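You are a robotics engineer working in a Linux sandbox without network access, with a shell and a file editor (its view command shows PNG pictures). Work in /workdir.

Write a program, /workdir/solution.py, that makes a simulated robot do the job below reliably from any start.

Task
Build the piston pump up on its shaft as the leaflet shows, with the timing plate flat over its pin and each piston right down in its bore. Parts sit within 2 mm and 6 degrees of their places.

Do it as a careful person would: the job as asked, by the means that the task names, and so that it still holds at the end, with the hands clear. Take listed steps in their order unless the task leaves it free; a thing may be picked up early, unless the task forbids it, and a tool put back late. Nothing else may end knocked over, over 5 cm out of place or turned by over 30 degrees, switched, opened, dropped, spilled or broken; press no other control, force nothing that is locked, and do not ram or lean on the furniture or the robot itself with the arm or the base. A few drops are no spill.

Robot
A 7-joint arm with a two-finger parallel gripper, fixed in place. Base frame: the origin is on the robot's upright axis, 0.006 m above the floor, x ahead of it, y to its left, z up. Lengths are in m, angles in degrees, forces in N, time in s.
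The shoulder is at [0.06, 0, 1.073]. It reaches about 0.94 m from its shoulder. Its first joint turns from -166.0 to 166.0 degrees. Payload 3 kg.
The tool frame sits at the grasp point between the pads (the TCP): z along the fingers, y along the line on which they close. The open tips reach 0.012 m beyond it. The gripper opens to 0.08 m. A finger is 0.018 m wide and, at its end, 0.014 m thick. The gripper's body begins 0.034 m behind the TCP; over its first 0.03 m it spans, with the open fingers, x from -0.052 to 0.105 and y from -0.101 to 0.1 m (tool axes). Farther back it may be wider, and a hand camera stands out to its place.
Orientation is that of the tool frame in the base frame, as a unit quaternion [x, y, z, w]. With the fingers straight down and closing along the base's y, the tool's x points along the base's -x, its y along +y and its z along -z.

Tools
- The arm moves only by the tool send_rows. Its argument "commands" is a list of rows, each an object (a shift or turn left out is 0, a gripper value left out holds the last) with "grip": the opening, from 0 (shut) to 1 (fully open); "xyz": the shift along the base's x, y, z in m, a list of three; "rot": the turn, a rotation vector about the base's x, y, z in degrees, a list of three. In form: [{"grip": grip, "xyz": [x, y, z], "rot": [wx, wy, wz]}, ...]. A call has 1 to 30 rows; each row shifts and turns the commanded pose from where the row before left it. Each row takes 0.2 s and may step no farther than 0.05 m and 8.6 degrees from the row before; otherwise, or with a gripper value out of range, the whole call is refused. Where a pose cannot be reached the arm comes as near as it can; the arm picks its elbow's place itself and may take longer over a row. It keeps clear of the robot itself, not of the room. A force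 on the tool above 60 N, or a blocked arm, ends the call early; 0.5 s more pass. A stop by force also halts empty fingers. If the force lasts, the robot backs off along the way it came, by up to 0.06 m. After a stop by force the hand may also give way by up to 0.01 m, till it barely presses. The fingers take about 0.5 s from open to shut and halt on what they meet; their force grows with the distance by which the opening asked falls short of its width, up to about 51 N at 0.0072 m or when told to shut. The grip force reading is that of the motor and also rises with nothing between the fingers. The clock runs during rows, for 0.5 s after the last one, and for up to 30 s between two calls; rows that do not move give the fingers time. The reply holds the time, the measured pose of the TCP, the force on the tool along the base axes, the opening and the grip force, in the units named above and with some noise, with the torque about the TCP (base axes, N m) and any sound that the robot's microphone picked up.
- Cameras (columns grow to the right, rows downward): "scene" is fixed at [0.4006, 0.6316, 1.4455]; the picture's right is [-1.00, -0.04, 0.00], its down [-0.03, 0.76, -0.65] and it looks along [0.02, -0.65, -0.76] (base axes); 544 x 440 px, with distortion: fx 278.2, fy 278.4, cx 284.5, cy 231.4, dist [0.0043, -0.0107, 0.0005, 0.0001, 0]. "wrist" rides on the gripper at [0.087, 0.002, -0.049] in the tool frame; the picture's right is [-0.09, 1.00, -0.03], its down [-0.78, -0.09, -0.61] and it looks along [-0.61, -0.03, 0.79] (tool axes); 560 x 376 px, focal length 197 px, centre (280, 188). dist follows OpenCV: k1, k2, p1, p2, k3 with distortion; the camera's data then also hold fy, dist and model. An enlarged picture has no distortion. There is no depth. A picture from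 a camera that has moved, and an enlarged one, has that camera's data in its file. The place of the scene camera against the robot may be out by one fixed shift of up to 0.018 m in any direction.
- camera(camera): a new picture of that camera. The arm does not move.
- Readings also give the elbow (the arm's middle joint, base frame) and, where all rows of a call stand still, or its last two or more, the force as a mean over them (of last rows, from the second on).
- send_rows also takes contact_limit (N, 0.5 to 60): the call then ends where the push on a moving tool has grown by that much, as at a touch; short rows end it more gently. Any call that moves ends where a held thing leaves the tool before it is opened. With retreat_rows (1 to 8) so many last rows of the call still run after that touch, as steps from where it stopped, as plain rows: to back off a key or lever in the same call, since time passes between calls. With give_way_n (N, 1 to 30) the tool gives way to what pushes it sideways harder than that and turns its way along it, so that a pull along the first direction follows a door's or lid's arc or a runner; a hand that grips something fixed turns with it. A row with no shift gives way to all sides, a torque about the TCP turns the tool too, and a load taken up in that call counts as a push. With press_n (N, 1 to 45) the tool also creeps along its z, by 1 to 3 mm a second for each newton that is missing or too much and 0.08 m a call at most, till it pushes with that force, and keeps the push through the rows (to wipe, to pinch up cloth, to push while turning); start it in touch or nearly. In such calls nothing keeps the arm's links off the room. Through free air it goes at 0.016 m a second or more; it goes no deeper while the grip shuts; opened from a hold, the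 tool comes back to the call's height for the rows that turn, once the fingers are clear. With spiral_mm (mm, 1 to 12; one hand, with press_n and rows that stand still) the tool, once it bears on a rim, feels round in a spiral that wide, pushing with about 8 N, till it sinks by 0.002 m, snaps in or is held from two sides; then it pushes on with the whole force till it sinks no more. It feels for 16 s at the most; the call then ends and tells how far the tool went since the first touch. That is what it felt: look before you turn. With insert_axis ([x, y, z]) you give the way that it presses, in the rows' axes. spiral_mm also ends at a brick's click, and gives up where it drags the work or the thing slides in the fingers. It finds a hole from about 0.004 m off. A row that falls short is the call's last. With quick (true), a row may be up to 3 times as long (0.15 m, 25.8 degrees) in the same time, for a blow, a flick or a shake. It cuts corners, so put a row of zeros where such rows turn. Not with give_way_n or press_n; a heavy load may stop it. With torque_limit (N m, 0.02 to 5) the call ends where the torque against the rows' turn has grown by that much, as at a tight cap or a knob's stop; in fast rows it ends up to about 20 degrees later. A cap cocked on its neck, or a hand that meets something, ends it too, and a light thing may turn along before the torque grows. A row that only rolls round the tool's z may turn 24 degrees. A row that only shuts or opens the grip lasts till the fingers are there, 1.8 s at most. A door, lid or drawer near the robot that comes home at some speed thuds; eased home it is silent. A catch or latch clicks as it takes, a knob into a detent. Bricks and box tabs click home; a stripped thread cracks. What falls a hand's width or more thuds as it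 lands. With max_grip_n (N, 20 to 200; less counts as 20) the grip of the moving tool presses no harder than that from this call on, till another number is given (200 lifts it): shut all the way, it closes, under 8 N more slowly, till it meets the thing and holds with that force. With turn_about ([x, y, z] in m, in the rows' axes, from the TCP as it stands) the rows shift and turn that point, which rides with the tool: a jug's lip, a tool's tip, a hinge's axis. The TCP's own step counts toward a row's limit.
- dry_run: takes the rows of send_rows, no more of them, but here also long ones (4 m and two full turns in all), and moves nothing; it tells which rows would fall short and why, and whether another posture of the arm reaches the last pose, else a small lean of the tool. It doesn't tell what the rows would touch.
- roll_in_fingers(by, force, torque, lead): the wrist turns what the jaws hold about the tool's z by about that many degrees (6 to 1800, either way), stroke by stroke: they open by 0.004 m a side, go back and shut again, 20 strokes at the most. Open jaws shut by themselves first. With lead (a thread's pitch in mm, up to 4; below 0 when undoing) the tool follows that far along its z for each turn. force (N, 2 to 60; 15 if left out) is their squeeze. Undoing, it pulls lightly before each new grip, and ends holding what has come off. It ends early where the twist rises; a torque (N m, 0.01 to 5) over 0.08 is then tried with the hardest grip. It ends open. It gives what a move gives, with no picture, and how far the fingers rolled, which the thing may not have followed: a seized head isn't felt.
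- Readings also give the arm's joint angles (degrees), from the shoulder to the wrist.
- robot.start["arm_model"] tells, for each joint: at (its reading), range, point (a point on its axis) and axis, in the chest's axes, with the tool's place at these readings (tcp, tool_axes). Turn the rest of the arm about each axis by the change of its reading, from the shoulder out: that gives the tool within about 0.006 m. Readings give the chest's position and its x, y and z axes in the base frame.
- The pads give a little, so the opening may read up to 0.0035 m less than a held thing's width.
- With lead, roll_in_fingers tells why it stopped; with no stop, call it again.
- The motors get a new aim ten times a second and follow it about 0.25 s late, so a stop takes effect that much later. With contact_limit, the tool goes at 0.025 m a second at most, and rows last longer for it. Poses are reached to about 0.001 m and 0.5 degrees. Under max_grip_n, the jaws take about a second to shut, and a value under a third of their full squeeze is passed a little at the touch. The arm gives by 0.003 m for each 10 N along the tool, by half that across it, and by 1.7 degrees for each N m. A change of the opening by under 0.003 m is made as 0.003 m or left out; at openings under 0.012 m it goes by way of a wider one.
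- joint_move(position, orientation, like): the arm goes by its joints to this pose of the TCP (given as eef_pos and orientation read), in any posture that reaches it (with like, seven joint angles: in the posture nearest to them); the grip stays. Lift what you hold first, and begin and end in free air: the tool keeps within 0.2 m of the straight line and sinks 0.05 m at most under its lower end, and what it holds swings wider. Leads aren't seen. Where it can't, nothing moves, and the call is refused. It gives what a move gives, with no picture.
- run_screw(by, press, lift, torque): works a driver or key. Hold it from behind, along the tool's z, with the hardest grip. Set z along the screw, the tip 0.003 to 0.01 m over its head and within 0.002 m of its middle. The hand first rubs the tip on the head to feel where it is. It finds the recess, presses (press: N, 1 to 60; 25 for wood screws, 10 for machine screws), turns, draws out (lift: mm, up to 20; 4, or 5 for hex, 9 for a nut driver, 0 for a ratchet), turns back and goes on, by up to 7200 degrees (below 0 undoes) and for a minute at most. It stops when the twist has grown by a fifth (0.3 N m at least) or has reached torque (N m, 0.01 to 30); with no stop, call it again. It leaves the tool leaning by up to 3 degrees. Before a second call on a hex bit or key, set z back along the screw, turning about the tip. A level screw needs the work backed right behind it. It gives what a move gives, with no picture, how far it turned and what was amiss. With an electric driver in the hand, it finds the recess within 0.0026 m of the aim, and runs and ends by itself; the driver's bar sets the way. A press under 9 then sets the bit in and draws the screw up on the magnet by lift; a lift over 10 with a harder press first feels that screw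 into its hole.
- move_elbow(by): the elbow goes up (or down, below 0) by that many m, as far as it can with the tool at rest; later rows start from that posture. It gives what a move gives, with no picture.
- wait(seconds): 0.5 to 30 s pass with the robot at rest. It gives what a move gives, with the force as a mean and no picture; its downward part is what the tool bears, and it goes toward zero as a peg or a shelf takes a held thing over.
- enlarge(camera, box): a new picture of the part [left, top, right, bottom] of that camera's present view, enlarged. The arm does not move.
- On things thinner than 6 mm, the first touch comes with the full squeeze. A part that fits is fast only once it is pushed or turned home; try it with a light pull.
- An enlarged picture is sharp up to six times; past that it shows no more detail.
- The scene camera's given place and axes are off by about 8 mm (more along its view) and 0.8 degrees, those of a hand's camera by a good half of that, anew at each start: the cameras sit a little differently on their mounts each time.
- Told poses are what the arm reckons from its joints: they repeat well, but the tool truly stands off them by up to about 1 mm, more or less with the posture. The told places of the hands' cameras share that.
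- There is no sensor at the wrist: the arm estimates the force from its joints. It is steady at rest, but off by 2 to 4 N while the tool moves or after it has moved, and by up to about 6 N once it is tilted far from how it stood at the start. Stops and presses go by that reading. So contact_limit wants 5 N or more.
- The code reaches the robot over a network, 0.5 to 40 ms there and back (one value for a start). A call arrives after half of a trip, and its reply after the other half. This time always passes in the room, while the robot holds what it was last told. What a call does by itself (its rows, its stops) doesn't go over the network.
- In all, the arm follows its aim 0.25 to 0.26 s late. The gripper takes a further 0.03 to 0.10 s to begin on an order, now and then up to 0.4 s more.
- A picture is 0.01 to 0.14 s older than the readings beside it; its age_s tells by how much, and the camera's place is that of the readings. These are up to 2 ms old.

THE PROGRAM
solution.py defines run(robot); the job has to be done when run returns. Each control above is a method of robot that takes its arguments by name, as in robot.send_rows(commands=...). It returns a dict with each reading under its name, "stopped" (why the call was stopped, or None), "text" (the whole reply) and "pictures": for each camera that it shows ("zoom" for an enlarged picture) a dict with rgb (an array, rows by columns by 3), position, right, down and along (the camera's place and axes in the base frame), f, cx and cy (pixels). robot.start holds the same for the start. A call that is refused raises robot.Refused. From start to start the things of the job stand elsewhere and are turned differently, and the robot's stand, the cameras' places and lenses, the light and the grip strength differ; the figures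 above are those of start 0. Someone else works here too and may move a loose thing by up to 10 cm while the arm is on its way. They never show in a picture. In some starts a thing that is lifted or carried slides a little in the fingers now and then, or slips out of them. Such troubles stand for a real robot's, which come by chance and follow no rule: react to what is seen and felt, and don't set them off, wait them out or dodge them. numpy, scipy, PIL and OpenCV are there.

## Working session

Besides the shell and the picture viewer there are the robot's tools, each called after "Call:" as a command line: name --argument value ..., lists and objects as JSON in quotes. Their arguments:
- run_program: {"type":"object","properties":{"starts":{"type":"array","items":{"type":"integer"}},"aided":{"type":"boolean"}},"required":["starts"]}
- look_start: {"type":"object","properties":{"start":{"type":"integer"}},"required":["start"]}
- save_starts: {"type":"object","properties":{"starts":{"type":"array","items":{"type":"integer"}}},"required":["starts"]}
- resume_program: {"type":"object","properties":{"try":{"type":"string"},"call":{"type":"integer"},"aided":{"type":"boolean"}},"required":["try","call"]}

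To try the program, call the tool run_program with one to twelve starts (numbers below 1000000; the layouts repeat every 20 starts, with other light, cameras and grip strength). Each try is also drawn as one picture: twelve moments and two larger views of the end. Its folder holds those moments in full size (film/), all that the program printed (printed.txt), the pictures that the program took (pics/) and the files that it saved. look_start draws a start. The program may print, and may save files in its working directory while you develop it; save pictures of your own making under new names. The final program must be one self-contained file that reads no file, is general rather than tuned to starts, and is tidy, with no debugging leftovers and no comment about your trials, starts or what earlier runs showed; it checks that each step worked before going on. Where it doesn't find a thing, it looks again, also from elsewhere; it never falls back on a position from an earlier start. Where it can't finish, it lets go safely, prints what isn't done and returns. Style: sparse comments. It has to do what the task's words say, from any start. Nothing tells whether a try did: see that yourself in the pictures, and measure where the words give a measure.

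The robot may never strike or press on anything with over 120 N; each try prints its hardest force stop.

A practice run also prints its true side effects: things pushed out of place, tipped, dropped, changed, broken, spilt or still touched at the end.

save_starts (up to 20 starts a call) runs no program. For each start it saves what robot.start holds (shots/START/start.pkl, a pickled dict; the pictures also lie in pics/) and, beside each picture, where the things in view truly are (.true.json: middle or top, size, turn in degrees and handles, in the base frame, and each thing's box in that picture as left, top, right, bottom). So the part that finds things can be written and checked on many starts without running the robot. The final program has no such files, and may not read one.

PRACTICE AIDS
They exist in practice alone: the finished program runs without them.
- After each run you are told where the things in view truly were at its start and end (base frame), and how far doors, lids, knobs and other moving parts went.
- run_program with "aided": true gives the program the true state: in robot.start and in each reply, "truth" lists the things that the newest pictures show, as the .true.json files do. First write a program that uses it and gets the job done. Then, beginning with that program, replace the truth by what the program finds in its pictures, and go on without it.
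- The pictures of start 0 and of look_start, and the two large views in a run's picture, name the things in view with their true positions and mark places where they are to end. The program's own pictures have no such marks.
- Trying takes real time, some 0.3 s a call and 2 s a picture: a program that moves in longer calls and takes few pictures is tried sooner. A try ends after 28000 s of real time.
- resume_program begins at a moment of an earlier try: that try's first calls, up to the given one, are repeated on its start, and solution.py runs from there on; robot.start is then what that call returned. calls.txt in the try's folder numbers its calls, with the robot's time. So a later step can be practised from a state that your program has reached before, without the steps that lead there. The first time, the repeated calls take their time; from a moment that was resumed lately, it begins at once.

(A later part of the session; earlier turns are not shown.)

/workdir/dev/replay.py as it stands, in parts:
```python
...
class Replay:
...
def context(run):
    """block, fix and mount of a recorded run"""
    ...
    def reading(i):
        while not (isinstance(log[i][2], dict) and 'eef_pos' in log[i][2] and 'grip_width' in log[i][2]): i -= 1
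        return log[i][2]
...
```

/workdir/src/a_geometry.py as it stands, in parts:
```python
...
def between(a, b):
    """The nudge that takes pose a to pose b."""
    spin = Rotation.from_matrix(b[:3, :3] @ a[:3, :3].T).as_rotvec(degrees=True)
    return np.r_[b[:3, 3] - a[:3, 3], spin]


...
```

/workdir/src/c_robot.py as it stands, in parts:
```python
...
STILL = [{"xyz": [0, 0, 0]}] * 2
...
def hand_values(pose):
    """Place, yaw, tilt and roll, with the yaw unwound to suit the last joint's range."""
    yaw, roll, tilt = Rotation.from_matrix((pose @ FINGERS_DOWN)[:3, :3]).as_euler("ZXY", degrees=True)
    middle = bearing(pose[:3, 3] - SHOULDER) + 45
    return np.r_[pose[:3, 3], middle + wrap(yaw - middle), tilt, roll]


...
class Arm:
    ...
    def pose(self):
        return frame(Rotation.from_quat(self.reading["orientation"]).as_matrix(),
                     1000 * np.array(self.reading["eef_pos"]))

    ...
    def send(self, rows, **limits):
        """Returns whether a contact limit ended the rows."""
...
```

```bash
cd /workdir && cat src/b_vision.py src/d_bench.py
```

```text
# ---------------------------------------------------------------- vision

RESTING = (8, 8, 2, 0.02, 0.02, 10)
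SLIDING = (3, 3, 0.001, 0.001, 0.001, 0.5)
FREE = (4, 4, 4, 5, 5, 5)


def camera_pose(picture):
    axes = np.array([picture["right"], picture["down"], picture["along"]]).T
    return frame(Rotation.from_matrix(axes).as_matrix(), 1000 * np.array(picture["position"]))


def edge_field(image):
    """Edge strength (0 to 1) and doubled direction as complex numbers, blind to polarity."""
    gx = cv2.Sobel(image, cv2.CV_32F, 1, 0, scale=0.125)
    gy = cv2.Sobel(image, cv2.CV_32F, 0, 1, scale=0.125)
    power = (gx * gx + gy * gy).mean(2)
    floor = max(1.0, 8 * float(np.median(power))) + 0.5 * cv2.GaussianBlur(power, (0, 0), 2)
    parts = np.dstack([(gx * gx - gy * gy).mean(2), (2 * gx * gy).mean(2)]) / (power + floor)[..., None]
    return cv2.GaussianBlur(parts, (0, 0), 0.7).view(np.complex64)[..., 0]


def peaks(score, least, spacing):
    top = cv2.dilate(score, np.ones((2 * spacing + 1,) * 2, np.uint8))
    rows, cols = np.nonzero((score >= top) & (score > least))
    return sorted(zip(rows, cols), key=lambda cell: -score[cell])


def warmth(rgb):
    return (rgb[..., 0] - rgb[..., 2]) / (rgb.sum(-1) + 30)


class Shot:
    """A picture with its camera. `fix` corrects the camera's told pose."""

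    def __init__(self, picture, fix):
        self.rgb = picture["rgb"].astype(np.float32)
        self.image = cv2.GaussianBlur(20 * np.sqrt(self.rgb + 16), (0, 0), 0.7)
        self.size = np.array(self.rgb.shape[1::-1])
        self.f, self.centre = picture["f"], np.array([picture["cx"], picture["cy"]]) - 0.5
        self.told = camera_pose(picture)
        self.pose = self.told @ fix
        self.grain = max(1.5, 2.5 * float(np.median(abs(np.diff(self.image, axis=1)))))
        self.fields = {}

    @property
    def eye(self):
        return self.pose[:3, 3]

    def pixels(self, seen):
        return self.centre + self.f * seen[..., :2] / np.maximum(seen[..., 2:], 1)

    def project(self, points):
        return self.pixels(apply(inv(self.pose), points))

    def shows(self, pixels, margin=4):
        return ((pixels > margin) & (pixels < self.size - 1 - margin)).all(-1)

    def ray(self, pixel):
        ray = self.pose[:3, :3] @ np.r_[(pixel - self.centre) / self.f, 1]
        return ray / norm(ray)

    def at_height(self, point, z):
        return self.eye + (point - self.eye) * (z - self.eye[2]) / (point[2] - self.eye[2])

    def sample(self, image, pixels):
        return cv2.remap(image, pixels.astype(np.float32), None, cv2.INTER_LINEAR,
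                         borderMode=cv2.BORDER_REPLICATE)

    def from_above(self, image, middle, half, step):
        """The image laid out on the level plane through `middle`: values, places, validity."""
        x, y = np.meshgrid(*[np.arange(-half, half, step)] * 2)
        places = middle + np.dstack([x, y, 0 * x])
        pixels = self.project(places)
        return self.sample(image, pixels), places, self.shows(pixels)

    def field(self, shrink, pad):
        if (shrink, pad) not in self.fields:
            small = cv2.resize(self.image, None, fx=1 / shrink, fy=1 / shrink, interpolation=cv2.INTER_AREA)
            self.fields[shrink, pad] = sliding_window_view(np.pad(edge_field(small), (pad, pad + 1)),
                                                           (2 * pad + 1,) * 2)
        return self.fields[shrink, pad]

    def marks(self, pixels, normals, reach):
        """Offsets and strengths (0 to 1) of the strongest edges along each normal."""
        offsets = np.arange(-reach - 1, reach + 1.01, 0.5)
        across = pixels[:, None] + offsets[:, None] * normals[:, None]
        along = (normals[:, ::-1] * [1, -1])[:, None]
        strip = [self.sample(self.image, across + k * along) for k in range(-2, 3)]
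        profile = np.mean(strip, 0)
        slope = norm(profile[:, 2:] - profile[:, :-2], axis=2) / np.sqrt(3)
        askew = np.mean(np.square(strip[3] - strip[1]), 2)[:, 2:-2]
        a, b, c = slope[:, :-2], slope[:, 1:-1], slope[:, 2:]
        peak = (b > a) & (b >= c)
        where = offsets[2:-2] + 0.25 * peak * (a - c) / np.minimum(a - 2 * b + c, -1e-6)
        strength = peak * b ** 2 / (b ** 2 + self.grain ** 2 + 3 * askew)
        best = np.argsort(-strength, 1)[:, :6]
        return np.take_along_axis(where, best, 1), np.take_along_axis(strength, best, 1)


def normals_of(pairs):
    tangents = pairs[1] - pairs[0]
    return tangents[:, ::-1] * [1, -1] / (norm(tangents, axis=1, keepdims=True) + 1e-12)


def snap(views, spread, widths):
    """Finds the parameters that lay model edges on the pictures' edges.

    views: (shot, outline, function from parameters to the shape's matrix in the camera).
    spread: how far each parameter is expected from 0. Returns them and the edges' support.
    """
    x = np.zeros(len(spread))
    stiffness = 1 / np.square(spread)
    for width in widths:
        found = []
        for shot, outline, placed in views:
            pairs = shot.pixels(apply(placed(x), outline))
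            inside = shot.shows(pairs[0])
            if inside.sum() < 12:
                return x, 0.0
            points, pixels, normals = outline[0, inside], pairs[0, inside], normals_of(pairs)[inside]
            slopes = [((shot.pixels(apply(placed(x + 1e-3 * e), points)) - pixels) * normals).sum(1) / 1e-3
                      for e in np.eye(len(x))]
            found.append((np.transpose(slopes), *shot.marks(pixels, normals, np.ceil(2.5 * width + 1))))
        slopes, offsets, strengths = (np.vstack(column) for column in zip(*found))
        step = np.zeros(len(x))
        for _ in range(10):
            likely = strengths * np.exp(-0.5 * ((offsets - (slopes @ step)[:, None]) / width) ** 2)
            weights = likely / (likely.sum(1, keepdims=True) + 0.15)
            step = np.linalg.solve(slopes.T @ (slopes * weights.sum(1)[:, None]) + np.diag(stiffness),
                                   slopes.T @ (weights * offsets).sum(1) - stiffness * x)
        x = x + step
    return x, float(likely.max(1).mean())


def refine(shot, body, spread, others=(), widths=(2.5, 1.5, 1, 1)):
    to_camera, size = inv(shot.pose), frame(body.scale * np.eye(3))
    view = (shot, body.outline(shot.eye, others), lambda x: to_camera @ nudged(body.pose, x) @ size)
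    x, support = snap([view], spread, widths)
    return body.at(nudged(body.pose, x), support)


def locate(shot, guesses, reach, spread=RESTING, others=(), keep=3):
    """Slides each guessed body up to `reach` over the picture and refines the best matches."""
    per_mm = shot.f / max(apply(inv(shot.pose), guesses[0].place)[2], 40)
    shrink = max(1, int(round(0.45 * per_mm)))
    pad = int(np.ceil(reach * per_mm / shrink))
    windows = shot.field(shrink, pad)
    matches = []
    for body in guesses:
        pairs = shot.project(apply(body.pose, body.scale * body.outline(shot.eye, others)))
        inside = shot.shows(pairs[0])
        if inside.sum() < max(20, 0.6 * len(inside)):
            continue
        cols, rows = np.round((pairs[0, inside] + 0.5) / shrink - 0.5).astype(int).T
        directions = (normals_of(pairs)[inside] @ [1, -1j]) ** 2
        score = np.tensordot(directions.astype(np.complex64), windows[rows, cols], 1).real / len(rows)
        cell = np.unravel_index(score.argmax(), score.shape)
        ray = shot.ray(shot.project(body.place) + shrink * (np.array(cell[::-1]) - pad))
        place = shot.eye + ray * norm(body.place - shot.eye)
        if spread[2] < spread[0]:
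            place = shot.at_height(place, body.place[2])
        matches.append((score[cell], body.at(frame(body.pose[:3, :3], place))))
    matches.sort(key=lambda match: -match[0])
    widths = np.geomspace(1.2 * shrink + 0.5, 1, 4).tolist() + [1]
    return max((refine(shot, body, spread, others, widths) for _, body in matches[:keep]),
               key=lambda body: body.support, default=guesses[0].at(guesses[0].pose))


def looks_right(shot, body, least=0.5):
    """Whether a part's edges, and its colour on top or at the side, are in the picture."""
    part = PARTS[body.shape]
    r, z = part.width / 2, -6 if part is GUIDE else 0
    top = np.c_[polar(r - 1.5, np.arange(0, 360, 15)), np.full(24, z)]
    side = np.c_[polar(r, bearing(body.local(shot.eye)) + np.linspace(-50, 50, 24)), np.full(24, z - 3.5)]
    colours = shot.sample(shot.rgb, shot.project(apply(body.pose, body.scale * np.stack([top, side]))))
    warm = np.median(warmth(colours), 1)
    return body.support > least and (warm.max() > 0.09 if part.warm else warm.min() < 0.17)


def spun(body, period, step=6):
    return [body.at(body.pose @ turn("z", a)) for a in np.arange(0, period or 1, step)]


def tumbled(part, middle, scale):
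    """The ways in which a fallen part may lie round a place; for a piston that is its head."""
    leans = {PISTON: (25, 50, 70, 88, 110), GUIDE: (90, 115), BARREL: (10, 20, 90)}.get(part, (0, 10, 20, 32))
    depth = 5 if part is PISTON else part.height / 2
    bodies = []
    for angle in leans:
        for toward in np.linspace(0, 360, min(40, 1 + angle // 2), endpoint=False):
            pose = shift(*middle) @ turn("ZY", [toward, angle]) @ shift(0, 0, depth * scale)
            bodies += spun(Body(part.shape, pose, scale), part.period, 13)
    return bodies


def ring_kernel(inner, outer, size):
    r = np.hypot(*np.mgrid[-size:size + 1, -size:size + 1])
    ring = ((r >= inner) & (r <= outer)).astype(np.float32)
    return ring / ring.sum()


def green_rings(shot, middle):
    """Places that look like the port block: green round a grey face, dark further out."""
    rgb, places, valid = shot.from_above(shot.rgb, middle, 450, 3)
    green = valid * (rgb[..., 1] - np.maximum(rgb[..., 0], rgb[..., 2])) / (rgb.sum(2) + 30)
    face, body, around = (cv2.filter2D(green, -1, ring_kernel(a, b, 24)) for a, b in ((0, 9), (12, 14), (21, 24)))
    return [places[cell] for cell in peaks(body - np.maximum(face, around), 0.015, 15)]


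def round_spots(shot, middle, half, radius):
    """Places of level circles of about this radius at the height of `middle`."""
    step = 1.2
    soft = cv2.GaussianBlur(shot.image, (0, 0), max(0.3, 0.5 * step * shot.f / norm(middle - shot.eye)))
    image, places, valid = shot.from_above(soft, middle, half, step)
    field = edge_field(image) * valid
    size = int(radius / step) + 2
    y, x = np.mgrid[-size:size + 1, -size:size + 1]
    ring, angle = ring_kernel(radius / step - 0.6, radius / step + 0.6, size), 2 * np.arctan2(y, x)
    score = (cv2.filter2D(field.real.copy(), -1, ring * np.cos(angle))
             + cv2.filter2D(field.imag.copy(), -1, ring * np.sin(angle)))
    return [places[cell] for cell in peaks(score, 0.2, 12)[:6]]


def warm_spots(shot, middle, half):
    """Places of small copper or brass patches, as seen on the plane through `middle`."""
    rgb, places, valid = shot.from_above(shot.rgb, middle, half, 1.0)
    warm = valid * np.clip((warmth(rgb) - 0.1) / 0.1, 0, 1)
    score = cv2.GaussianBlur(warm, (0, 0), 6) - cv2.GaussianBlur(warm, (0, 0), 20)
    return [places[cell] for cell in peaks(score, 0.12, 7)[:20]]




def edge_map(shot, middle, half):
    """Where there are edges on the plane through `middle`, in 2 mm cells: edges, places, validity."""
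    soft = cv2.GaussianBlur(shot.image, (0, 0), max(0.3, shot.f / norm(middle - shot.eye)))
    image, places, valid = shot.from_above(soft, middle, half, 2)
    return (abs(edge_field(image)) > 0.6) & valid, places, valid


def busy_spots(shot, middle, half):
    edges, places, _ = edge_map(shot, middle, half)
    return [places[cell] for cell in peaks(cv2.GaussianBlur(edges.astype(np.float32), (0, 0), 10), 0.12, 8)[:16]]
# ---------------------------------------------------------------- the bench

def clearance(points, bodies):
    return np.min([body.distance(points) for body in bodies] + [np.full(len(points), 99.0)], 0)


def coincide(shot, a, b):
    """Whether two bodies are readings of the same thing in a picture."""
    apart = norm(shot.at_height(a.place, b.place[2]) - b.place)
    return apart < 0.5 * max(PARTS[a.shape].width, PARTS[b.shape].width)


class Bench:
    """What is known of the port block, the fitted parts and the loose ones."""

    def __init__(self, arm, eye):
        self.arm, self.eye = arm, eye
        self.block, self.fitted, self.loose = None, [], []

    @property
    def scale(self):
        return self.block.scale

    def level(self, z):
        return self.block.point(0, 0, z)[2]

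    def overhead(self, pose):
        return raised(pose, max(0, self.level(SHAFT_TOP) + 85 - pose[2, 3]))

    def travel(self, goal, opening=None):
        self.arm.go(self.overhead(self.arm.aim), self.overhead(goal), goal, opening=opening)

    def find_block(self):
        for yaw, radius in itertools.product((25, -25, 75, -75), (430, 520)):
            try:
                self.arm.go(hand_pose([*(SHOULDER[:2] + polar(radius, yaw)), 1100], yaw, 5), opening=80)
            except Trouble:
                continue
            wide = self.eye.wide()
            for place in green_rings(wide, np.r_[polar(620, yaw), BENCH_HEIGHT + 40])[:3]:
                guesses = [Body(BLOCK_FROM_AFAR, shift(*wide.at_height(place, place[2] + dz)), USUAL_SCALE)
                           for dz in range(-30, 31, 10)]
                seen = locate(self.eye.zoom(place, 105), [g for guess in guesses for g in spun(guess, 180, 4)],
                              25, (30, 30, 15, 0.5, 0.5, 5))
                if seen.support > 0.6:
                    self.block = Body(BLOCK, seen.pose, seen.scale)
                    return
        raise Trouble("the port block was not found")

    def face_pin(self, shot):
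        """The block looks much alike from its back: the dark pin tells its front."""
        def brightness(body):
            return np.median(shot.sample(shot.rgb, shot.project([[body.point(*PIN, z) for z in (1, 2, 3)]])))
        self.block = min(spun(self.block, 360, 180), key=brightness)

    def calibrate(self):
        """Views the block from all round to find its pose, its size and how the camera really sits."""
        shots, sightings = [], []
        ahead = bearing(self.block.place - SHOULDER)
        for yaw, tilt, offset in ((0, 0, (-20, 0, 190)), (-70, 0, (0, 0, 135)), (0, 0, (0, -65, 130)),
                                  (0, 0, (0, 65, 130)), (75, 0, (-20, 0, 135)), (100, 40, (0, 0, 130)),
                                  (165, 25, (0, 0, 135)), (165, 0, (-10, 0, 150))):
            goal = hand_pose(self.block.place + apply(turn("z", ahead + yaw), offset), ahead + yaw, tilt)
            if strain(goal) > 100 or not self.arm.reaches(goal):
                continue
            self.arm.go(goal)
            shot = self.eye.close_up(self.block, 10)
            guesses = [self.block.at(raised(self.block.pose, dz)) for dz in range(-16, 17, 4)]
            seen = locate(shot, guesses, 30, (10, 10, 10, 1, 1, 2))
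            if seen.support > 0.45:
                if not shots:
                    self.block = seen
                    self.face_pin(shot)
                    seen = self.block
                shots.append(shot)
                sightings.append(inv(shot.pose) @ seen.pose)
        if len(shots) < 4:
            raise Trouble("the port block could not be measured")
        self.adjust(shots, sightings)

    def adjust(self, shots, sightings):
        start = shift(*self.block.place) @ turn("z", bearing(self.block.pose[:, 0]))
        size, points = self.scale, BLOCK.edges[::5, :3]

        def block_of(x):
            return Body(BLOCK, nudged(start, np.r_[x[6:9], 0, 0, x[9]]), size * (1 + x[10] / 100))

        def in_camera(shot, x):
            block = block_of(x)
            return inv(shot.told @ twist(x)) @ block.pose @ frame(block.scale * np.eye(3))

        def misses(x):
            return np.ravel([shot.pixels(apply(in_camera(shot, x), points)) - shot.pixels(apply(seen, size * points))
                             for shot, seen in zip(shots, sightings)])

        rough = least_squares(misses, np.zeros(11), loss="soft_l1").x
        views = [(shot, block_of(rough).outline((shot.told @ twist(rough))[:3, 3]),
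                  lambda x, shot=shot: in_camera(shot, rough + x)) for shot in shots]
        fine, support = snap(views, [3] * 11, (2, 1.5, 1, 1))
        if support < 0.35:
            raise Trouble("the views of the port block do not agree")
        self.block, self.eye.fix = block_of(rough + fine), twist(rough + fine)

    def resting(self, part, shot, spot, floor):
        place = shot.at_height(spot, self.level(MAT_TOP + floor + part.height))
        return Body(part.shape, shift(*place), self.scale)

    def hand(self, shot):
        return Body(hand_shape(round(self.arm.opening)), self.eye.tool_pose(shot))

    def mat(self):
        return Body(MAT, self.block.pose, self.scale)

    def pump(self):
        return [self.block] + self.fitted

    def follow(self, held=None):
        """Measures the pump anew from the arm's present posture."""
        shot = self.eye.close_up(self.block, 3)
        hand = self.hand(shot)
        screens = self.fitted + [hand] + ([held.at(hand.pose @ held.pose)] if held else [])
        seen = locate(shot, [self.block], 6, SLIDING, screens)
        if seen.support > 0.45:
            moved = seen.pose @ inv(self.block.pose)
            self.block, self.fitted = seen, [body.at(moved @ body.pose) for body in self.fitted]

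    def known(self, part):
        return [body for body in self.loose if body.shape is part.shape]

    def detect(self, shot, middle, reach):
        """The parts that stand upright on the mat or on a stand."""
        guesses = []
        for height in (5, 14, 40):
            for spot in round_spots(shot, np.r_[middle[:2], self.level(MAT_TOP + height)], reach, 28 * self.scale):
                for part in (BARREL,) if height > 20 else (TIMING, RETAINER, THRUST):
                    guesses.append((self.resting(part, shot, spot, 8 if height == 14 else 0), part.period, 3))
        for spot in warm_spots(shot, np.r_[middle[:2], self.level(MAT_TOP + 25)], reach):
            guesses += [(self.resting(part, shot, spot, 0), 0, 8) for part in (PISTON, GUIDE)]
        for guess, period, slide in guesses:
            if norm((guess.place - self.block.place)[:2]) > 40:
                body = locate(shot, spun(guess, period), slide, keep=2)
                if abs(body.place[2] - guess.place[2]) < 9 and looks_right(shot, body):
                    yield body

    def detect_fallen(self, shot, middle, reach, part):
        spots = (warm_spots if part in (PISTON, GUIDE) else busy_spots)(shot, middle + [0, 0, 15], reach)
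        for spot in spots:
            ray = np.linspace(shot.eye, shot.at_height(spot, middle[2]), 200)
            room = clearance(ray, self.pump() + [self.mat()]) - min(part.width, part.height + 12) / 2
            place = ray[np.argmax(room < 0) or -1]
            if self.block.local(place)[1] < 150:
                body = locate(shot, tumbled(part, place, self.scale), 4 + part.width / 4, FREE, keep=5)
                if norm(body.place - place) < 25 + part.width / 2 and looks_right(shot, body):
                    yield body

    def scan(self, middle, half, fallen=None):
        """Brings the list of loose parts up to date round a place on the mat."""
        middle = np.r_[middle[:2], self.level(MAT_TOP)]
        shot = self.eye.zoom([middle + self.block.pose[:3, :3] @ [x, y, z] for x in (-half[0], half[0])
                              for y in (-half[1], half[1]) for z in (0, 55)], 0)
        found, reach = [], 1.2 * norm(half)
        upright = list(self.detect(shot, middle, reach))
        others = list(self.detect_fallen(shot, middle, reach, fallen)) if fallen else []
        for body in sorted(upright + others,
                           key=lambda b: (0.35 + 0.1 * (b in others) - b.support) * np.sqrt(len(b.shape.edges))):
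            if not any(coincide(shot, body, other) for other in found + self.fitted[4:]):
                found.append(body)
        screens = found + [self.hand(shot)] + self.pump()
        for old in self.loose:
            if any(norm(old.place - new.place) < 10 for new in found):
                continue
            in_view = shot.shows(shot.project(old.place), 25) and not any(
                body.hides(old.place[None], shot.eye)[0] for body in screens)
            if not in_view or locate(shot, [old], 4, FREE, screens).support > 0.45:
                found.append(old)
        self.loose = found

    def view(self, middle, yaw):
        """Puts the camera over a place on the mat, as near as the arm easily gets."""
        out = middle[:2] - polar(45, yaw) - SHOULDER[:2]
        place = SHOULDER[:2] + polar(np.clip(norm(out), 330, 740), bearing(out))
        self.travel(hand_pose([*place, self.level(175)], yaw, 10))

    def survey(self, swing=0, fallen=None, rows=(-175, 0), columns=(300, 100, -100, -300)):
        for x in columns:
            self.view(self.block.point(0.85 * x, -85, 0), bearing(self.block.pose[:, 1]) + swing)
            for y in rows:
                self.scan(self.block.point(x, y, 0), (135, 110), fallen)

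    def bare_spot(self):
        """A place on the mat in front of the block with nothing near it."""
        middle = self.block.point(0, -150, MAT_TOP)
        self.view(middle, bearing(middle - SHOULDER))
        edges, places, valid = edge_map(self.eye.zoom(middle, 170), middle, 220)
        local = self.block.local(places)
        bare = valid & ~edges & (abs(local[..., 0]) < 380) & (abs(local[..., 1] + 150) < 90)
        room = 2 * cv2.distanceTransform(bare.astype(np.uint8), cv2.DIST_L2, 5)
        score = np.minimum(room, 80) - 0.1 * abs(norm((places - SHOULDER)[..., :2], axis=2) - 540)
        return places[np.unravel_index(score.argmax(), score.shape)]
```

```bash
cd /workdir && cat dev/build.sh dev/trace.py dev/rec.py dev/replay.py dev/show.py; ls runs | tail -20; ls runs/013_start4
```

```text
cd /workdir && cat src/*.py dev/trace.py dev/rec.py > solution.py && python3 -c "import ast;ast.parse(open('solution.py').read())"


# ---- development trace
np.set_printoptions(precision=2, suppress=True, linewidth=200)
_out = open('trace.txt', 'w')
def _say(*a): print(*a, file=_out, flush=True)
def _trace(cls, name, before, after):
    fn = getattr(cls, name)
    def w(self, *a, **k):
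        b = before(self, *a) if before else None
        r = fn(self, *a, **k)
        after(self, b, r, *a)
        return r
    setattr(cls, name, w)
def _n(arm):
    r = arm.robot
    return '#%d' % (r.__dict__['i'] if 'i' in r.__dict__ else len(r.log) - 1)
def _nm(x): return 'guid' if x.shape is GUIDE.shape else PARTS[x.shape].name[:4]
def _bd(x): return '%s(%d,%d,%d l%d %.2f)' % (_nm(x), *x.place, lean(x.pose), x.support)
_ti = Trouble.__init__
def _ti2(self, *a): _ti(self, *a); _say(_n(_job[0].arm), 'TROUBLE', *a, hand_values(_job[0].arm.pose).round(0))
Trouble.__init__ = _ti2
_job = []
_trace(Job, '__init__', None, lambda s, b, r, *a: _job.insert(0, s))
_trace(Bench, 'calibrate', None, lambda s, b, r: _say('block', s.block.place, round(bearing(s.block.pose[:, 0]), 2), round(s.scale, 4), between(np.eye(4), s.eye.fix)))
_trace(Bench, 'survey', None, lambda s, b, r, *a: _say(_n(s.arm), 'survey', ' '.join('%s %.2f' % (_nm(x), x.support) for x in s.loose)))
_trace(Bench, 'scan', None, lambda s, b, r, *a: len(a) > 2 and a[2] and _say(_n(s.arm), 'scan', ' '.join(_bd(x) for x in s.known(a[2]))))
_trace(Job, 'approach', None, lambda s, b, r, *a: _say(_n(s.arm), 'APPROACH', _bd(r[0]), hand_values(r[1]).round(0), r[2]))
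_trace(Job, 'look_in_hand', lambda s, *a: s.held, lambda s, b, r, *a: _say(_n(s.arm), '  in hand', _nm(b), between(b.pose, s.held.pose), 'sup %.2f' % (s.held.support * r), 'w %.1f' % s.arm.opening))
_trace(Job, 'inspect', None, lambda s, b, r, g: _say(_n(s.arm), '  inspect', _nm(r), between(g[0].pose, r.pose), 'sup %.2f' % r.support))
_trace(Bench, 'follow', lambda s, *a: s.block, lambda s, b, r, *a: _say(_n(s.arm), '  follow', between(b.pose, s.block.pose)[[0, 1, 5]], 'sup %.2f' % (s.block.support if s.block is not b else 0)))
_trace(Arm, 'feel', None, lambda s, b, r, goal, f: _say(_n(s), '  feel%d' % f, 'ok' if r else 'TOUCH', between(goal, s.pose)[:3], s.reading['wrist_force']))
_trace(Arm, 'push', None, lambda s, b, r, level, *a: _say(_n(s), '  push', round(s.pose[2, 3] - level, 2), s.reading['wrist_force']))
_trace(Arm, 'send', None, lambda s, b, r, *a: [_say(_n(s), '  ', l) for l in s.reading['text'].split('\n') if 'heard' in l])
_trace(Job, 'put_down', lambda s: _say(_n(s.arm), 'PUT DOWN'), lambda *a: 0)
_trace(Job, 'settle', None, lambda s, b, r, *a: _say(_n(s.arm), 'FITTED', len(s.bench.fitted)))


# ---- development recorder
import pickle as _pk, time as _tm, traceback as _tb
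class _Rec:
    def __init__(s, robot):
        s._r = robot; s.start = robot.start; s.Refused = robot.Refused; s.log = [('start', {}, s._slim(robot.start))]
    def _slim(s, rep):
        rep = dict(rep); rep['pictures'] = {k: {a: b for a, b in p.items() if a != 'rgb'} for k, p in rep.get('pictures', {}).items()}
        return rep
    def __getattr__(s, name):
        def call(**kw):
            try: rep = getattr(s._r, name)(**kw)
            except s._r.Refused as e:
                s.log.append((name, kw, str(e))); raise
            s.log.append((name, kw, s._slim(rep))); return rep
        return call
_run = run
def run(robot):
    r = _Rec(robot)
    try: _run(r)
    finally: _pk.dump(r.log, open('rec.pkl', 'wb'))
import pickle, glob, json, sys, os, time
for _f in sorted(glob.glob('/workdir/src/*.py')): exec(compile(open(_f).read(), _f, 'exec'))
np.set_printoptions(precision=2, suppress=True, linewidth=200)
NAMES={'timing plate':'timing plate','piston barrel':'barrel','retainer guide':'retainer guide','retainer plate':'retainer plate','slipper piston':'piston','thrust plate':'thrust plate'}
def load(run):
    log = pickle.load(open(f'{run}/rec.pkl', 'rb'))
    files = iter(sorted(glob.glob(f'{run}/pics/*.png'), key=lambda f: (int(os.path.basename(f).split('_')[0]), f)))
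    for _, _, rep in log:
        if isinstance(rep, dict):
            for k in sorted(rep['pictures']):
                rep['pictures'][k]['file'] = f = next(files); assert f.endswith(k + '.png'), (f, k)
    return log
def picture(run, log, i):
    for k, p in log[i][2]['pictures'].items():
        if k != 'scene': return dict(p, rgb=cv2.imread(p['file'])[:, :, ::-1].copy())
class Replay:
    class Refused(Exception): pass
    def __init__(s, run):
        s.run = run; s.log = load(run); s.i = 0; s.start = s._rep(0)
    def _rep(s, i):
        rep = s.log[i][2]
        if isinstance(rep, str): raise s.Refused(rep)
        rep = dict(rep); rep['pictures'] = {k: dict(p, rgb=cv2.imread(p['file'])[:, :, ::-1].copy()) for k, p in rep['pictures'].items()}
        return rep
    def __getattr__(s, name):
        def call(**kw):
            s.i += 1
            assert s.log[s.i][0] == name, (s.i, name, s.log[s.i][0])
            return s._rep(s.i)
        return call
def overlay(shot, bodies, others=(), k=1.0, text=''):
    im = cv2.resize(shot.rgb.astype(np.uint8)[:, :, ::-1], None, fx=k, fy=k, interpolation=cv2.INTER_CUBIC if k > 1 else cv2.INTER_AREA)
    for b in bodies:
        for u in shot.project(apply(b.pose, b.scale * b.outline(shot.eye, others)[0])):
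            if shot.shows(u): cv2.circle(im, tuple(np.round(((u + .5) * k - .5) * 8).astype(int)), 5, (0, 0, 255), -1, cv2.LINE_AA, 3)
    im = im[::-1, ::-1].copy(); cv2.putText(im, text, (3, 12), 0, 0.42, (0, 255, 255), 1)
    return im
def sheet(ims, cols, out='/workdir/dev/m.png'):
    ims = list(ims)
    while len(ims) % cols: ims.append(0 * ims[0])
    cv2.imwrite(out, np.vstack([np.hstack(ims[i:i + cols]) for i in range(0, len(ims), cols)]))
def nearest_true(body, truth):
    part = PARTS[body.shape]; c = body.point(0, 0, -part.height / 2)
    ts = [t for t in truth if NAMES.get(t['name']) == part.name]
    if not ts: return None
    t = min(ts, key=lambda t: norm(1000 * np.array(t['centre']) - c))
    return c - 1000 * np.array(t['centre'])
def context(run):
    """block, fix and mount of a recorded run"""
    import re
    run = run if run.startswith('/') else '/workdir/runs/' + run
    log = load(run)
    v = [float(x) for x in re.findall(r'-?\d+\.?\d*(?:e-?\d+)?', [l for l in open(run + '/trace.txt') if l.startswith('block')][0])]
    block = Body(BLOCK, shift(*v[:3]) @ turn('z', v[3]), v[4]); fix = twist(np.array(v[5:11]))
    def reading(i):
        while not (isinstance(log[i][2], dict) and 'eef_pos' in log[i][2] and 'grip_width' in log[i][2]): i -= 1
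        return log[i][2]
    def tool(i):
        r = reading(i); return frame(Rotation.from_quat(r['orientation']).as_matrix(), 1000 * np.array(r['eef_pos']))
    def shot(i): return Shot(picture(run, log, i), fix)
    def hand(i): return Body(hand_shape(round(1000 * reading(i)['grip_width'])), tool(i))
    return log, block, shot, hand
exec(open('/workdir/dev/replay.py').read())
cols=int(sys.argv[1]); k=float(sys.argv[2]); ims=[]
for a in sys.argv[3:]:
    if not a.isdigit(): run='/workdir/runs/'+a; log=load(run); continue
    im=picture(run,log,int(a))['rgb'][::-1,::-1,::-1]
    im=cv2.resize(im,(int(560*k),int(376*k)),interpolation=cv2.INTER_AREA); cv2.putText(im,run[-10:]+' #'+a,(3,12),0,0.42,(0,255,255),1); ims.append(im)
sheet(ims,cols)
006_start0
007_start0
007_start9
008_start0
009_start0
010_start0
011_start0
011_start1
011_start2
012_start1
012_start2
012_start3
012_start4
012_start5
012_start6
012_start7
012_start8
013_start1
013_start3
013_start4
calls.txt
film
film.png
pics
printed.txt
rec.pkl
solution.py
trace.txt
```

```bash
cd /workdir && cat > dev/t1.py <<'E'
exec(open('/workdir/dev/replay.py').read())
log,block,shot,hand=context('013_start4')
print(block.place, block.scale)
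for i in range(184,222):
    n,kw,r=log[i]
    if n=='send_rows':
        print(i,len(kw['commands']),(1000*np.sum([c.get('xyz',[0,0,0]) for c in kw['commands']],0)),1000*np.array(r['eef_pos']),np.array(r['wrist_force']),np.array(r['moment']),hand_values(hand(i).pose)[3:], r['time'])
E
python3 dev/t1.py; grep -n "#1[5-9][0-9] \|#2[0-4][0-9] " runs/013_start4/trace.txt
```

```text
[506.9  504.62 795.66] 0.9614
184 5 [  0.6    0.28 -11.5 ] [504.  486.1 916.7] [-0.5  0.7 -1.3] [-0.09 -0.2  -0.05] [80.83  0.29  0.55] 284.4
185 30 [  0.02   0.01 -47.31] [504.6 486.3 890.1] [-1.1  0.3  1.2] [-0.09 -0.34 -0.04] [80.83  0.21  0.63] 288.8
187 3 [0. 0. 0.] [504.6 486.3 890.1] [-1.4  0.1  0.5] [-0.09 -0.35 -0.04] [80.83  0.21  0.63] 290.0
188 3 [0 0 0] [504.6 486.3 890.1] [-1.5  0.1  0.3] [-0.09 -0.34 -0.04] [80.83  0.29  0.55] 291.4
189 5 [ 0.    0.   23.43] [503.9 486.5 914. ] [-1.5  0.9 -0.7] [-0.18 -0.27 -0.21] [80.83  0.21  0.63] 292.9
190 3 [0.17 0.63 2.12] [503.6 486.3 915.8] [-1.5  1.5 -1.3] [-0.18 -0.26 -0.24] [80.83 -0.22  0.26] 294.0
191 3 [0 0 0] [503.5 486.4 915.8] [-1.7  0.6  0. ] [ 0.06 -0.35 -0.27] [80.76  0.07 -0.09] 295.3
192 11 [  0.06   0.05 -42.01] [504.1 487.4 901.8] [-1.  -1.4  0.8] [ 0.08 -0.26 -0.11] [80.76  0.07 -0.09] 297.0
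193 3 [0. 0. 0.] [504.2 487.3 901.8] [-0.6 -1.2  0. ] [ 0.08 -0.27 -0.11] [80.76  0.07 -0.09] 298.2
194 1 [ 0.  0. -3.] [503.8 487.  901.7] [-2.4 -1.2  6.2] [-0.03 -0.28 -0.09] [80.76  0.07 -0.09] 298.9
195 1 [ 0.  0. -3.] [504.3 487.5 901.7] [-1.7 -0.6 10.2] [-0.08 -0.21 -0.09] [80.76 -0.1  -0.24] 299.6
196 1 [ 0.  0. -3.] [504.6 488.3 901.6] [-2.  -1.  15.4] [-0.11 -0.17 -0.11] [80.75 -0.19 -0.31] 300.3
197 1 [ 0.  0. -3.] [504.5 488.2 899. ] [-3.  -1.2 14. ] [-0.11 -0.27 -0.05] [80.76 -0.1  -0.24] 301.1
198 1 [ 0.  0. -3.] [505.1 488.3 899.2] [-2.4 -2.2 18.7] [ 0.   -0.17 -0.07] [80.75 -0.19 -0.31] 301.8
199 1 [ 0.  0. -3.] [505.2 488.5 899.1] [-3.5 -3.5 24.1] [-0.04 -0.15 -0.07] [80.83 -0.27 -0.38] 302.5
200 1 [ 0.  0. -3.] [506.1 489.4 898.9] [-1.8 -3.  28.9] [-0.17  0.02 -0.12] [80.75 -0.45 -0.53] 303.2
201 1 [ 0.  0. -3.] [505.9 489.6 897.8] [-3.2 -3.1 31. ] [-0.02 -0.15 -0.03] [80.75 -0.54 -0.61] 303.9
202 1 [ 0.   0.  -1.5] [506.2 490.1 897.3] [-2.  -1.6 32.8] [-0.12 -0.02 -0.09] [80.75 -0.54 -0.61] 304.7
203 1 [ 0.   0.  -1.5] [506.4 490.  897.2] [-3.5 -2.1 35.5] [-0.14  0.02 -0.1 ] [80.75 -0.54 -0.61] 305.4
204 1 [ 0.   0.  -1.5] [506.5 490.1 897.1] [-3.3 -3.7 37.6] [-0.17  0.03 -0.1 ] [80.75 -0.54 -0.61] 306.1
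205 7 [ 0.04  0.03 42.4 ] [504.2 486.  915.8] [ 0.4  0.  -0.2] [-0.18 -0.01 -0.2 ] [80.76  0.07 -0.09] 308.0
206 3 [ 0.01  0.08 -0.01] [504.1 486.  915.8] [ 0.3  0.1 -0.2] [-0.18 -0.01 -0.22] [80.76  0.07 -0.09] 309.2
207 3 [0 0 0] [504.2 486.  915.8] [ 0.3  0.1 -0.2] [-0.19 -0.01 -0.21] [80.76  0.07 -0.09] 310.3
208 11 [  0.02   0.08 -42.01] [504.1 486.7 896.9] [-1.3 -1.2  1. ] [ 0.03 -0.21  0.  ] [80.76  0.07 -0.09] 312.2
209 3 [0. 0. 0.] [504.2 486.7 896.9] [-1.1 -1.   0.6] [ 0.03 -0.21  0.  ] [80.76  0.07 -0.09] 313.3
210 1 [ 0.  0. -3.] [504.2 486.7 896.9] [-2.3 -2.4  5.6] [ 0.01 -0.19 -0.01] [80.76  0.07 -0.09] 314.1
211 1 [ 0.  0. -3.] [504.6 487.2 896.9] [-1.9 -2.7 10.1] [-0.02 -0.08 -0.02] [80.76 -0.01 -0.16] 314.8
212 1 [ 0.  0. -3.] [504.7 487.7 896.6] [-1.9 -2.  15. ] [-0.11 -0.05 -0.01] [80.83 -0.19 -0.31] 315.5
213 1 [ 0.  0. -3.] [505.1 488.1 896.6] [-1.4 -1.7 19.6] [-0.1  -0.07 -0.01] [80.75 -0.27 -0.38] 316.2
214 1 [ 0.  0. -3.] [505.2 488.2 896.6] [-3.4 -3.9 25. ] [-0.17 -0.02 -0.01] [80.75 -0.27 -0.38] 316.9
215 1 [ 0.  0. -3.] [505.5 488.4 896.5] [-4.9 -5.8 30.5] [-0.2   0.01  0.  ] [80.75 -0.36 -0.46] 317.7
216 1 [ 0.   -0.08 -3.  ] [505.8 488.5 896.5] [-6.4 -7.7 36. ] [-0.25  0.05  0.  ] [80.75 -0.36 -0.46] 318.4
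217 1 [-0.13 -0.27 -1.5 ] [505.9 488.3 896.4] [-5.  -6.4 37.2] [-0.23  0.04 -0.01] [80.75 -0.54 -0.61] 319.1
218 1 [ 0.   -0.14 -1.5 ] [506.2 488.2 896.5] [-5.9 -7.4 40.6] [-0.24  0.06  0.  ] [80.75 -0.54 -0.61] 319.8
219 1 [-0.08 -0.24 -1.5 ] [506.4 488.2 896.4] [-5.4 -9.1 42.5] [-0.27  0.05 -0.01] [80.75 -0.54 -0.61] 320.6
220 1 [-0.03 -0.41 -1.5 ] [506.7 487.9 896.3] [-5.1 -6.3 43.7] [-0.25  0.02 -0.01] [80.75 -0.71 -0.76] 321.3
221 1 [ 0.   -0.13 -1.5 ] [506.8 487.8 896. ] [-5.4 -8.3 47.4] [-0.24  0.06 -0.03] [80.66 -0.71 -0.76] 322.0
41:#151 APPROACH reta(287,625,767 l0 0.65) [287. 626. 770. 118.  -0.   0.] True
42:#153   feel6 ok [ 0.18  0.15 -1.58] [-0.4, -0.5, 0.1]
43:#157   feel22 ok [-0.12 -0.05 -1.32] [-1.6, 0.6, -0.6]
44:#160   follow [ 0.15  0.02 -0.  ] sup 0.79
45:#161   in hand reta [-0.19 -0.18 -0.11  0.12 -0.06 -0.06] sup 0.62 w 53.4
46:#163   feel13 ok [-0.34  0.03 -0.28] [-1.8, 0.1, 3.1]
47:#164   in hand reta [-0.03  0.    0.01 -0.03  0.01 -0.03] sup 0.62 w 53.4
48:#168   inspect reta [-0.22 -0.1  -0.06  0.02 -0.08  0.22] sup 0.68
49:#168 FITTED 4
50:#173 APPROACH pist(521,264,808 l0 0.68) [521. 265. 809.  79.   0.   0.] True
51:#175   feel6 ok [-0.32 -0.71 -1.46] [0.1, -0.9, -0.6]
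52:#179   feel22 ok [-0.52 -0.31 -1.48] [-1.4, -0.7, -0.7]
53:#182   follow [ 0.3   0.16 -0.03] sup 0.84
54:#183   in hand pist [0.12 0.25 0.38 0.5  0.13 2.  ] sup 0.64 w 13.7
55:#185   feel13 TOUCH [ 0.37  0.04 25.42] [-1.1, 0.3, 1.2]
56:#186   in hand pist [-0.29  0.02  1.5  -0.33 -0.44  0.37] sup 0.57 w 13.5
57:#192   feel6 TOUCH [-0.27  0.5  28.1 ] [-1.0, -1.4, 0.8]
58:#204   push 23.4 [-3.3, -3.7, 37.6]
59:#208   feel6 TOUCH [-0.27 -0.2  23.2 ] [-1.3, -1.2, 1.0]
60:#221   push 22.3 [-5.4, -8.3, 47.4]
61:#222 TROUBLE the piston does not go right down [504. 488. 916.  81.   0.  -0.]
62:#226   follow [-0.22  0.13  0.02] sup 0.80
63:#227   inspect reta [ 0.13  0.3  -0.12  0.   -0.05  1.91] sup 0.56
64:#228   inspect pist [-10.94 -31.23  20.88  -2.09   2.39  -0.4 ] sup 0.69
65:#231   feel6 TOUCH [-0.06  0.67 22.2 ] [-0.7, -1.5, 0.4]
66:#245   push 21.3 [-6.9, -7.9, 48.2]
67:#249   feel6 TOUCH [-0.56 -0.03 21.5 ] [-1.4, -0.1, 1.2]
```

```bash
cd /workdir && cat > dev/push_test.py <<'E'

def run(robot):
    np.set_printoptions(precision=1, suppress=True, linewidth=200)
    arm = Arm(robot)
    arm.send(STILL)
    level = 901.8 - 28.1
    rest, start = np.array(arm.reading["wrist_force"]), arm.pose
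    for k in range(45):
        force, height = arm.reading["wrist_force"] - rest, arm.pose[2, 3] - level
        off = between(arm.pose, start)
        print(k, 'h %.1f' % height, force, off[[0, 1, 3, 4]])
        if force[2] > 50 or height < -3: break
        step = 0.8 * off
        step[:2] += 0.1 * force[:2]
        step[2] = -2
        arm.send([{"xyz": (step[:3] / 1000).tolist(), "rot": step[3:].tolist()}])
    robot.enlarge(camera="wrist", box=[180, 60, 380, 194])
E
cat src/a_geometry.py src/b_vision.py src/c_robot.py dev/push_test.py > solution.py
```

```text
(no output)
```

Call:
resume_program --try "013_start4" --call 192 --aided true

```text
start 4: the program ran to its end; ended at 319 s after 31 calls; force stops 0; side effects: pp piston4 is still touched; picture: runs/014_start4/film.png
truly, at the start (base frame, m): timing plate middle [0.365, 0.57, 0.766], turned 5.0 degrees; piston barrel middle [0.308, 0.385, 0.775], turned 62.0 degrees; retainer guide middle [0.241, 0.595, 0.762], turned 56.0 degrees; retainer plate middle [0.286, 0.625, 0.765], turned -24.0 degrees; thrust plate middle [0.742, 0.249, 0.767], turned -86.0 degrees; slipper piston middle [0.597, 0.415, 0.782], turned -35.0 degrees; slipper piston middle [0.633, 0.389, 0.782], turned -35.0 degrees; slipper piston middle [0.669, 0.364, 0.782], turned -35.0 degrees; slipper piston middle [0.737, 0.35, 0.782], turned 42.0 degrees; slipper piston middle [0.52, 0.265, 0.782], turned 1.0 degrees; slipper piston middle [0.593, 0.263, 0.782], turned -152.0 degrees; slipper piston middle [0.648, 0.198, 0.782], turned 71.0 degrees; piston pump board middle [0.458, 0.435, 0.761], turned -35.0 degrees; port block middle [0.506, 0.505, 0.815], turned -35.0 degrees
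truly, at the end (base frame, m): timing plate middle [0.507, 0.505, 0.799], turned -35.0 degrees; piston barrel middle [0.507, 0.505, 0.821], turned 17.0 degrees; retainer plate middle [0.507, 0.506, 0.85], turned -34.0 degrees; thrust plate middle [0.742, 0.249, 0.767], turned -86.0 degrees; slipper piston middle [0.597, 0.415, 0.782], turned -35.0 degrees; slipper piston middle [0.633, 0.389, 0.782], turned -35.0 degrees; slipper piston middle [0.669, 0.364, 0.782], turned -35.0 degrees; slipper piston middle [0.737, 0.35, 0.782], turned 42.0 degrees; slipper piston middle [0.504, 0.487, 0.835], turned 2.0 degrees; slipper piston middle [0.593, 0.263, 0.782], turned -152.0 degrees; slipper piston middle [0.648, 0.198, 0.782], turned 71.0 degrees; port block middle [0.506, 0.505, 0.815], turned -35.0 degrees; piston pump board middle [0.458, 0.435, 0.761], turned -35.0 degrees; leaflet middle [0.635, 0.702, 0.881], turned -43.0 degrees
0 h 28.3 [0. 0. 0.] [0. 0. 0. 0.]
1 h 28.0 [-1.  -0.2  3. ] [ 0.3  0.5 -0.1  0.1]
2 h 28.1 [-1.2 -0.5  6. ] [-0.2  0.  -0.1  0.1]
3 h 28.1 [-1.  -0.4  9.4] [-0.1  0.  -0.1  0.2]
4 h 27.9 [-2.4 -0.6 11.9] [-0.6 -0.5 -0.1 -0.2]
5 h 27.0 [-1.8 -1.1 14.5] [-0.7 -0.1 -0.1 -0.2]
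6 h 25.8 [-0.8 -0.6 13.7] [ 0.8 -0.4  0.1  0.4]
7 h 24.9 [-4.2 -1.9 16. ] [ 0.3  0.2 -0.2  0. ]
8 h 24.9 [-3.4 -1.5 19.6] [ 0.2  0.2 -0.3  0. ]
9 h 25.1 [-1.7 -0.9 23.8] [-0.3 -0.2  0.1 -0.2]
10 h 25.1 [-1.7 -0.7 26.8] [ 0.  -0.6  0.1  0.4]
11 h 24.7 [-2.1 -1.6 29.2] [-0.1 -0.1 -0.1  0.1]
12 h 23.2 [-2.  -0.3 31.7] [0.1 0.1 0.  0.2]
13 h 21.4 [-2.1 -3.3 31.2] [-0.5  0.1 -0.1 -0.2]
14 h 20.3 [-0.4 -1.7 33.2] [ 0.3  0.7 -0.2  0.3]
15 h 18.6 [-0.5 -1.6 33.8] [0.5 0.1 0.1 0.1]
16 h 16.7 [-1.4 -1.5 34.7] [ 0.5 -0.2  0.2  0.1]
17 h 14.5 [-2.  -2.  34.4] [-0.2  0.   0.1 -0.2]
18 h 12.5 [-3.  -2.2 33.1] [ 0.1  0.4 -0.1  0.2]
19 h 10.4 [-2.8 -2.7 33.4] [ 0.   0.3 -0.1  0.2]
20 h 8.0 [-1.6 -2.9 35.4] [ 0.1  0.4 -0.2 -0.1]
21 h 6.6 [-1.4 -3.5 34.4] [ 0.4  0.2  0.3 -0. ]
22 h 4.8 [-3.7 -2.3 34.8] [ 0.1  0.3 -0.  -0.2]
23 h 3.2 [ 0.4 -0.9 33.1] [ 0.3  0.6 -0.1 -0.1]
24 h 0.6 [-1.  -3.  34.9] [0.4 0.1 0.2 0.1]
25 h 0.6 [-3.2 -3.2 37.2] [ 0.3  0.1 -0.  -0.2]
26 h 0.6 [-4.  -4.4 40.7] [ 0.2  0.2 -0.1 -0.1]
27 h 0.6 [-3.1 -3.3 44. ] [ 0.3  0.2 -0.1  0.2]
28 h 0.6 [-3.6 -4.7 47.2] [ 0.3  0.2 -0.1  0.2]
29 h 0.6 [-5.4 -6.3 52.1] [ 0.1  0.1 -0.1 -0.1]
```

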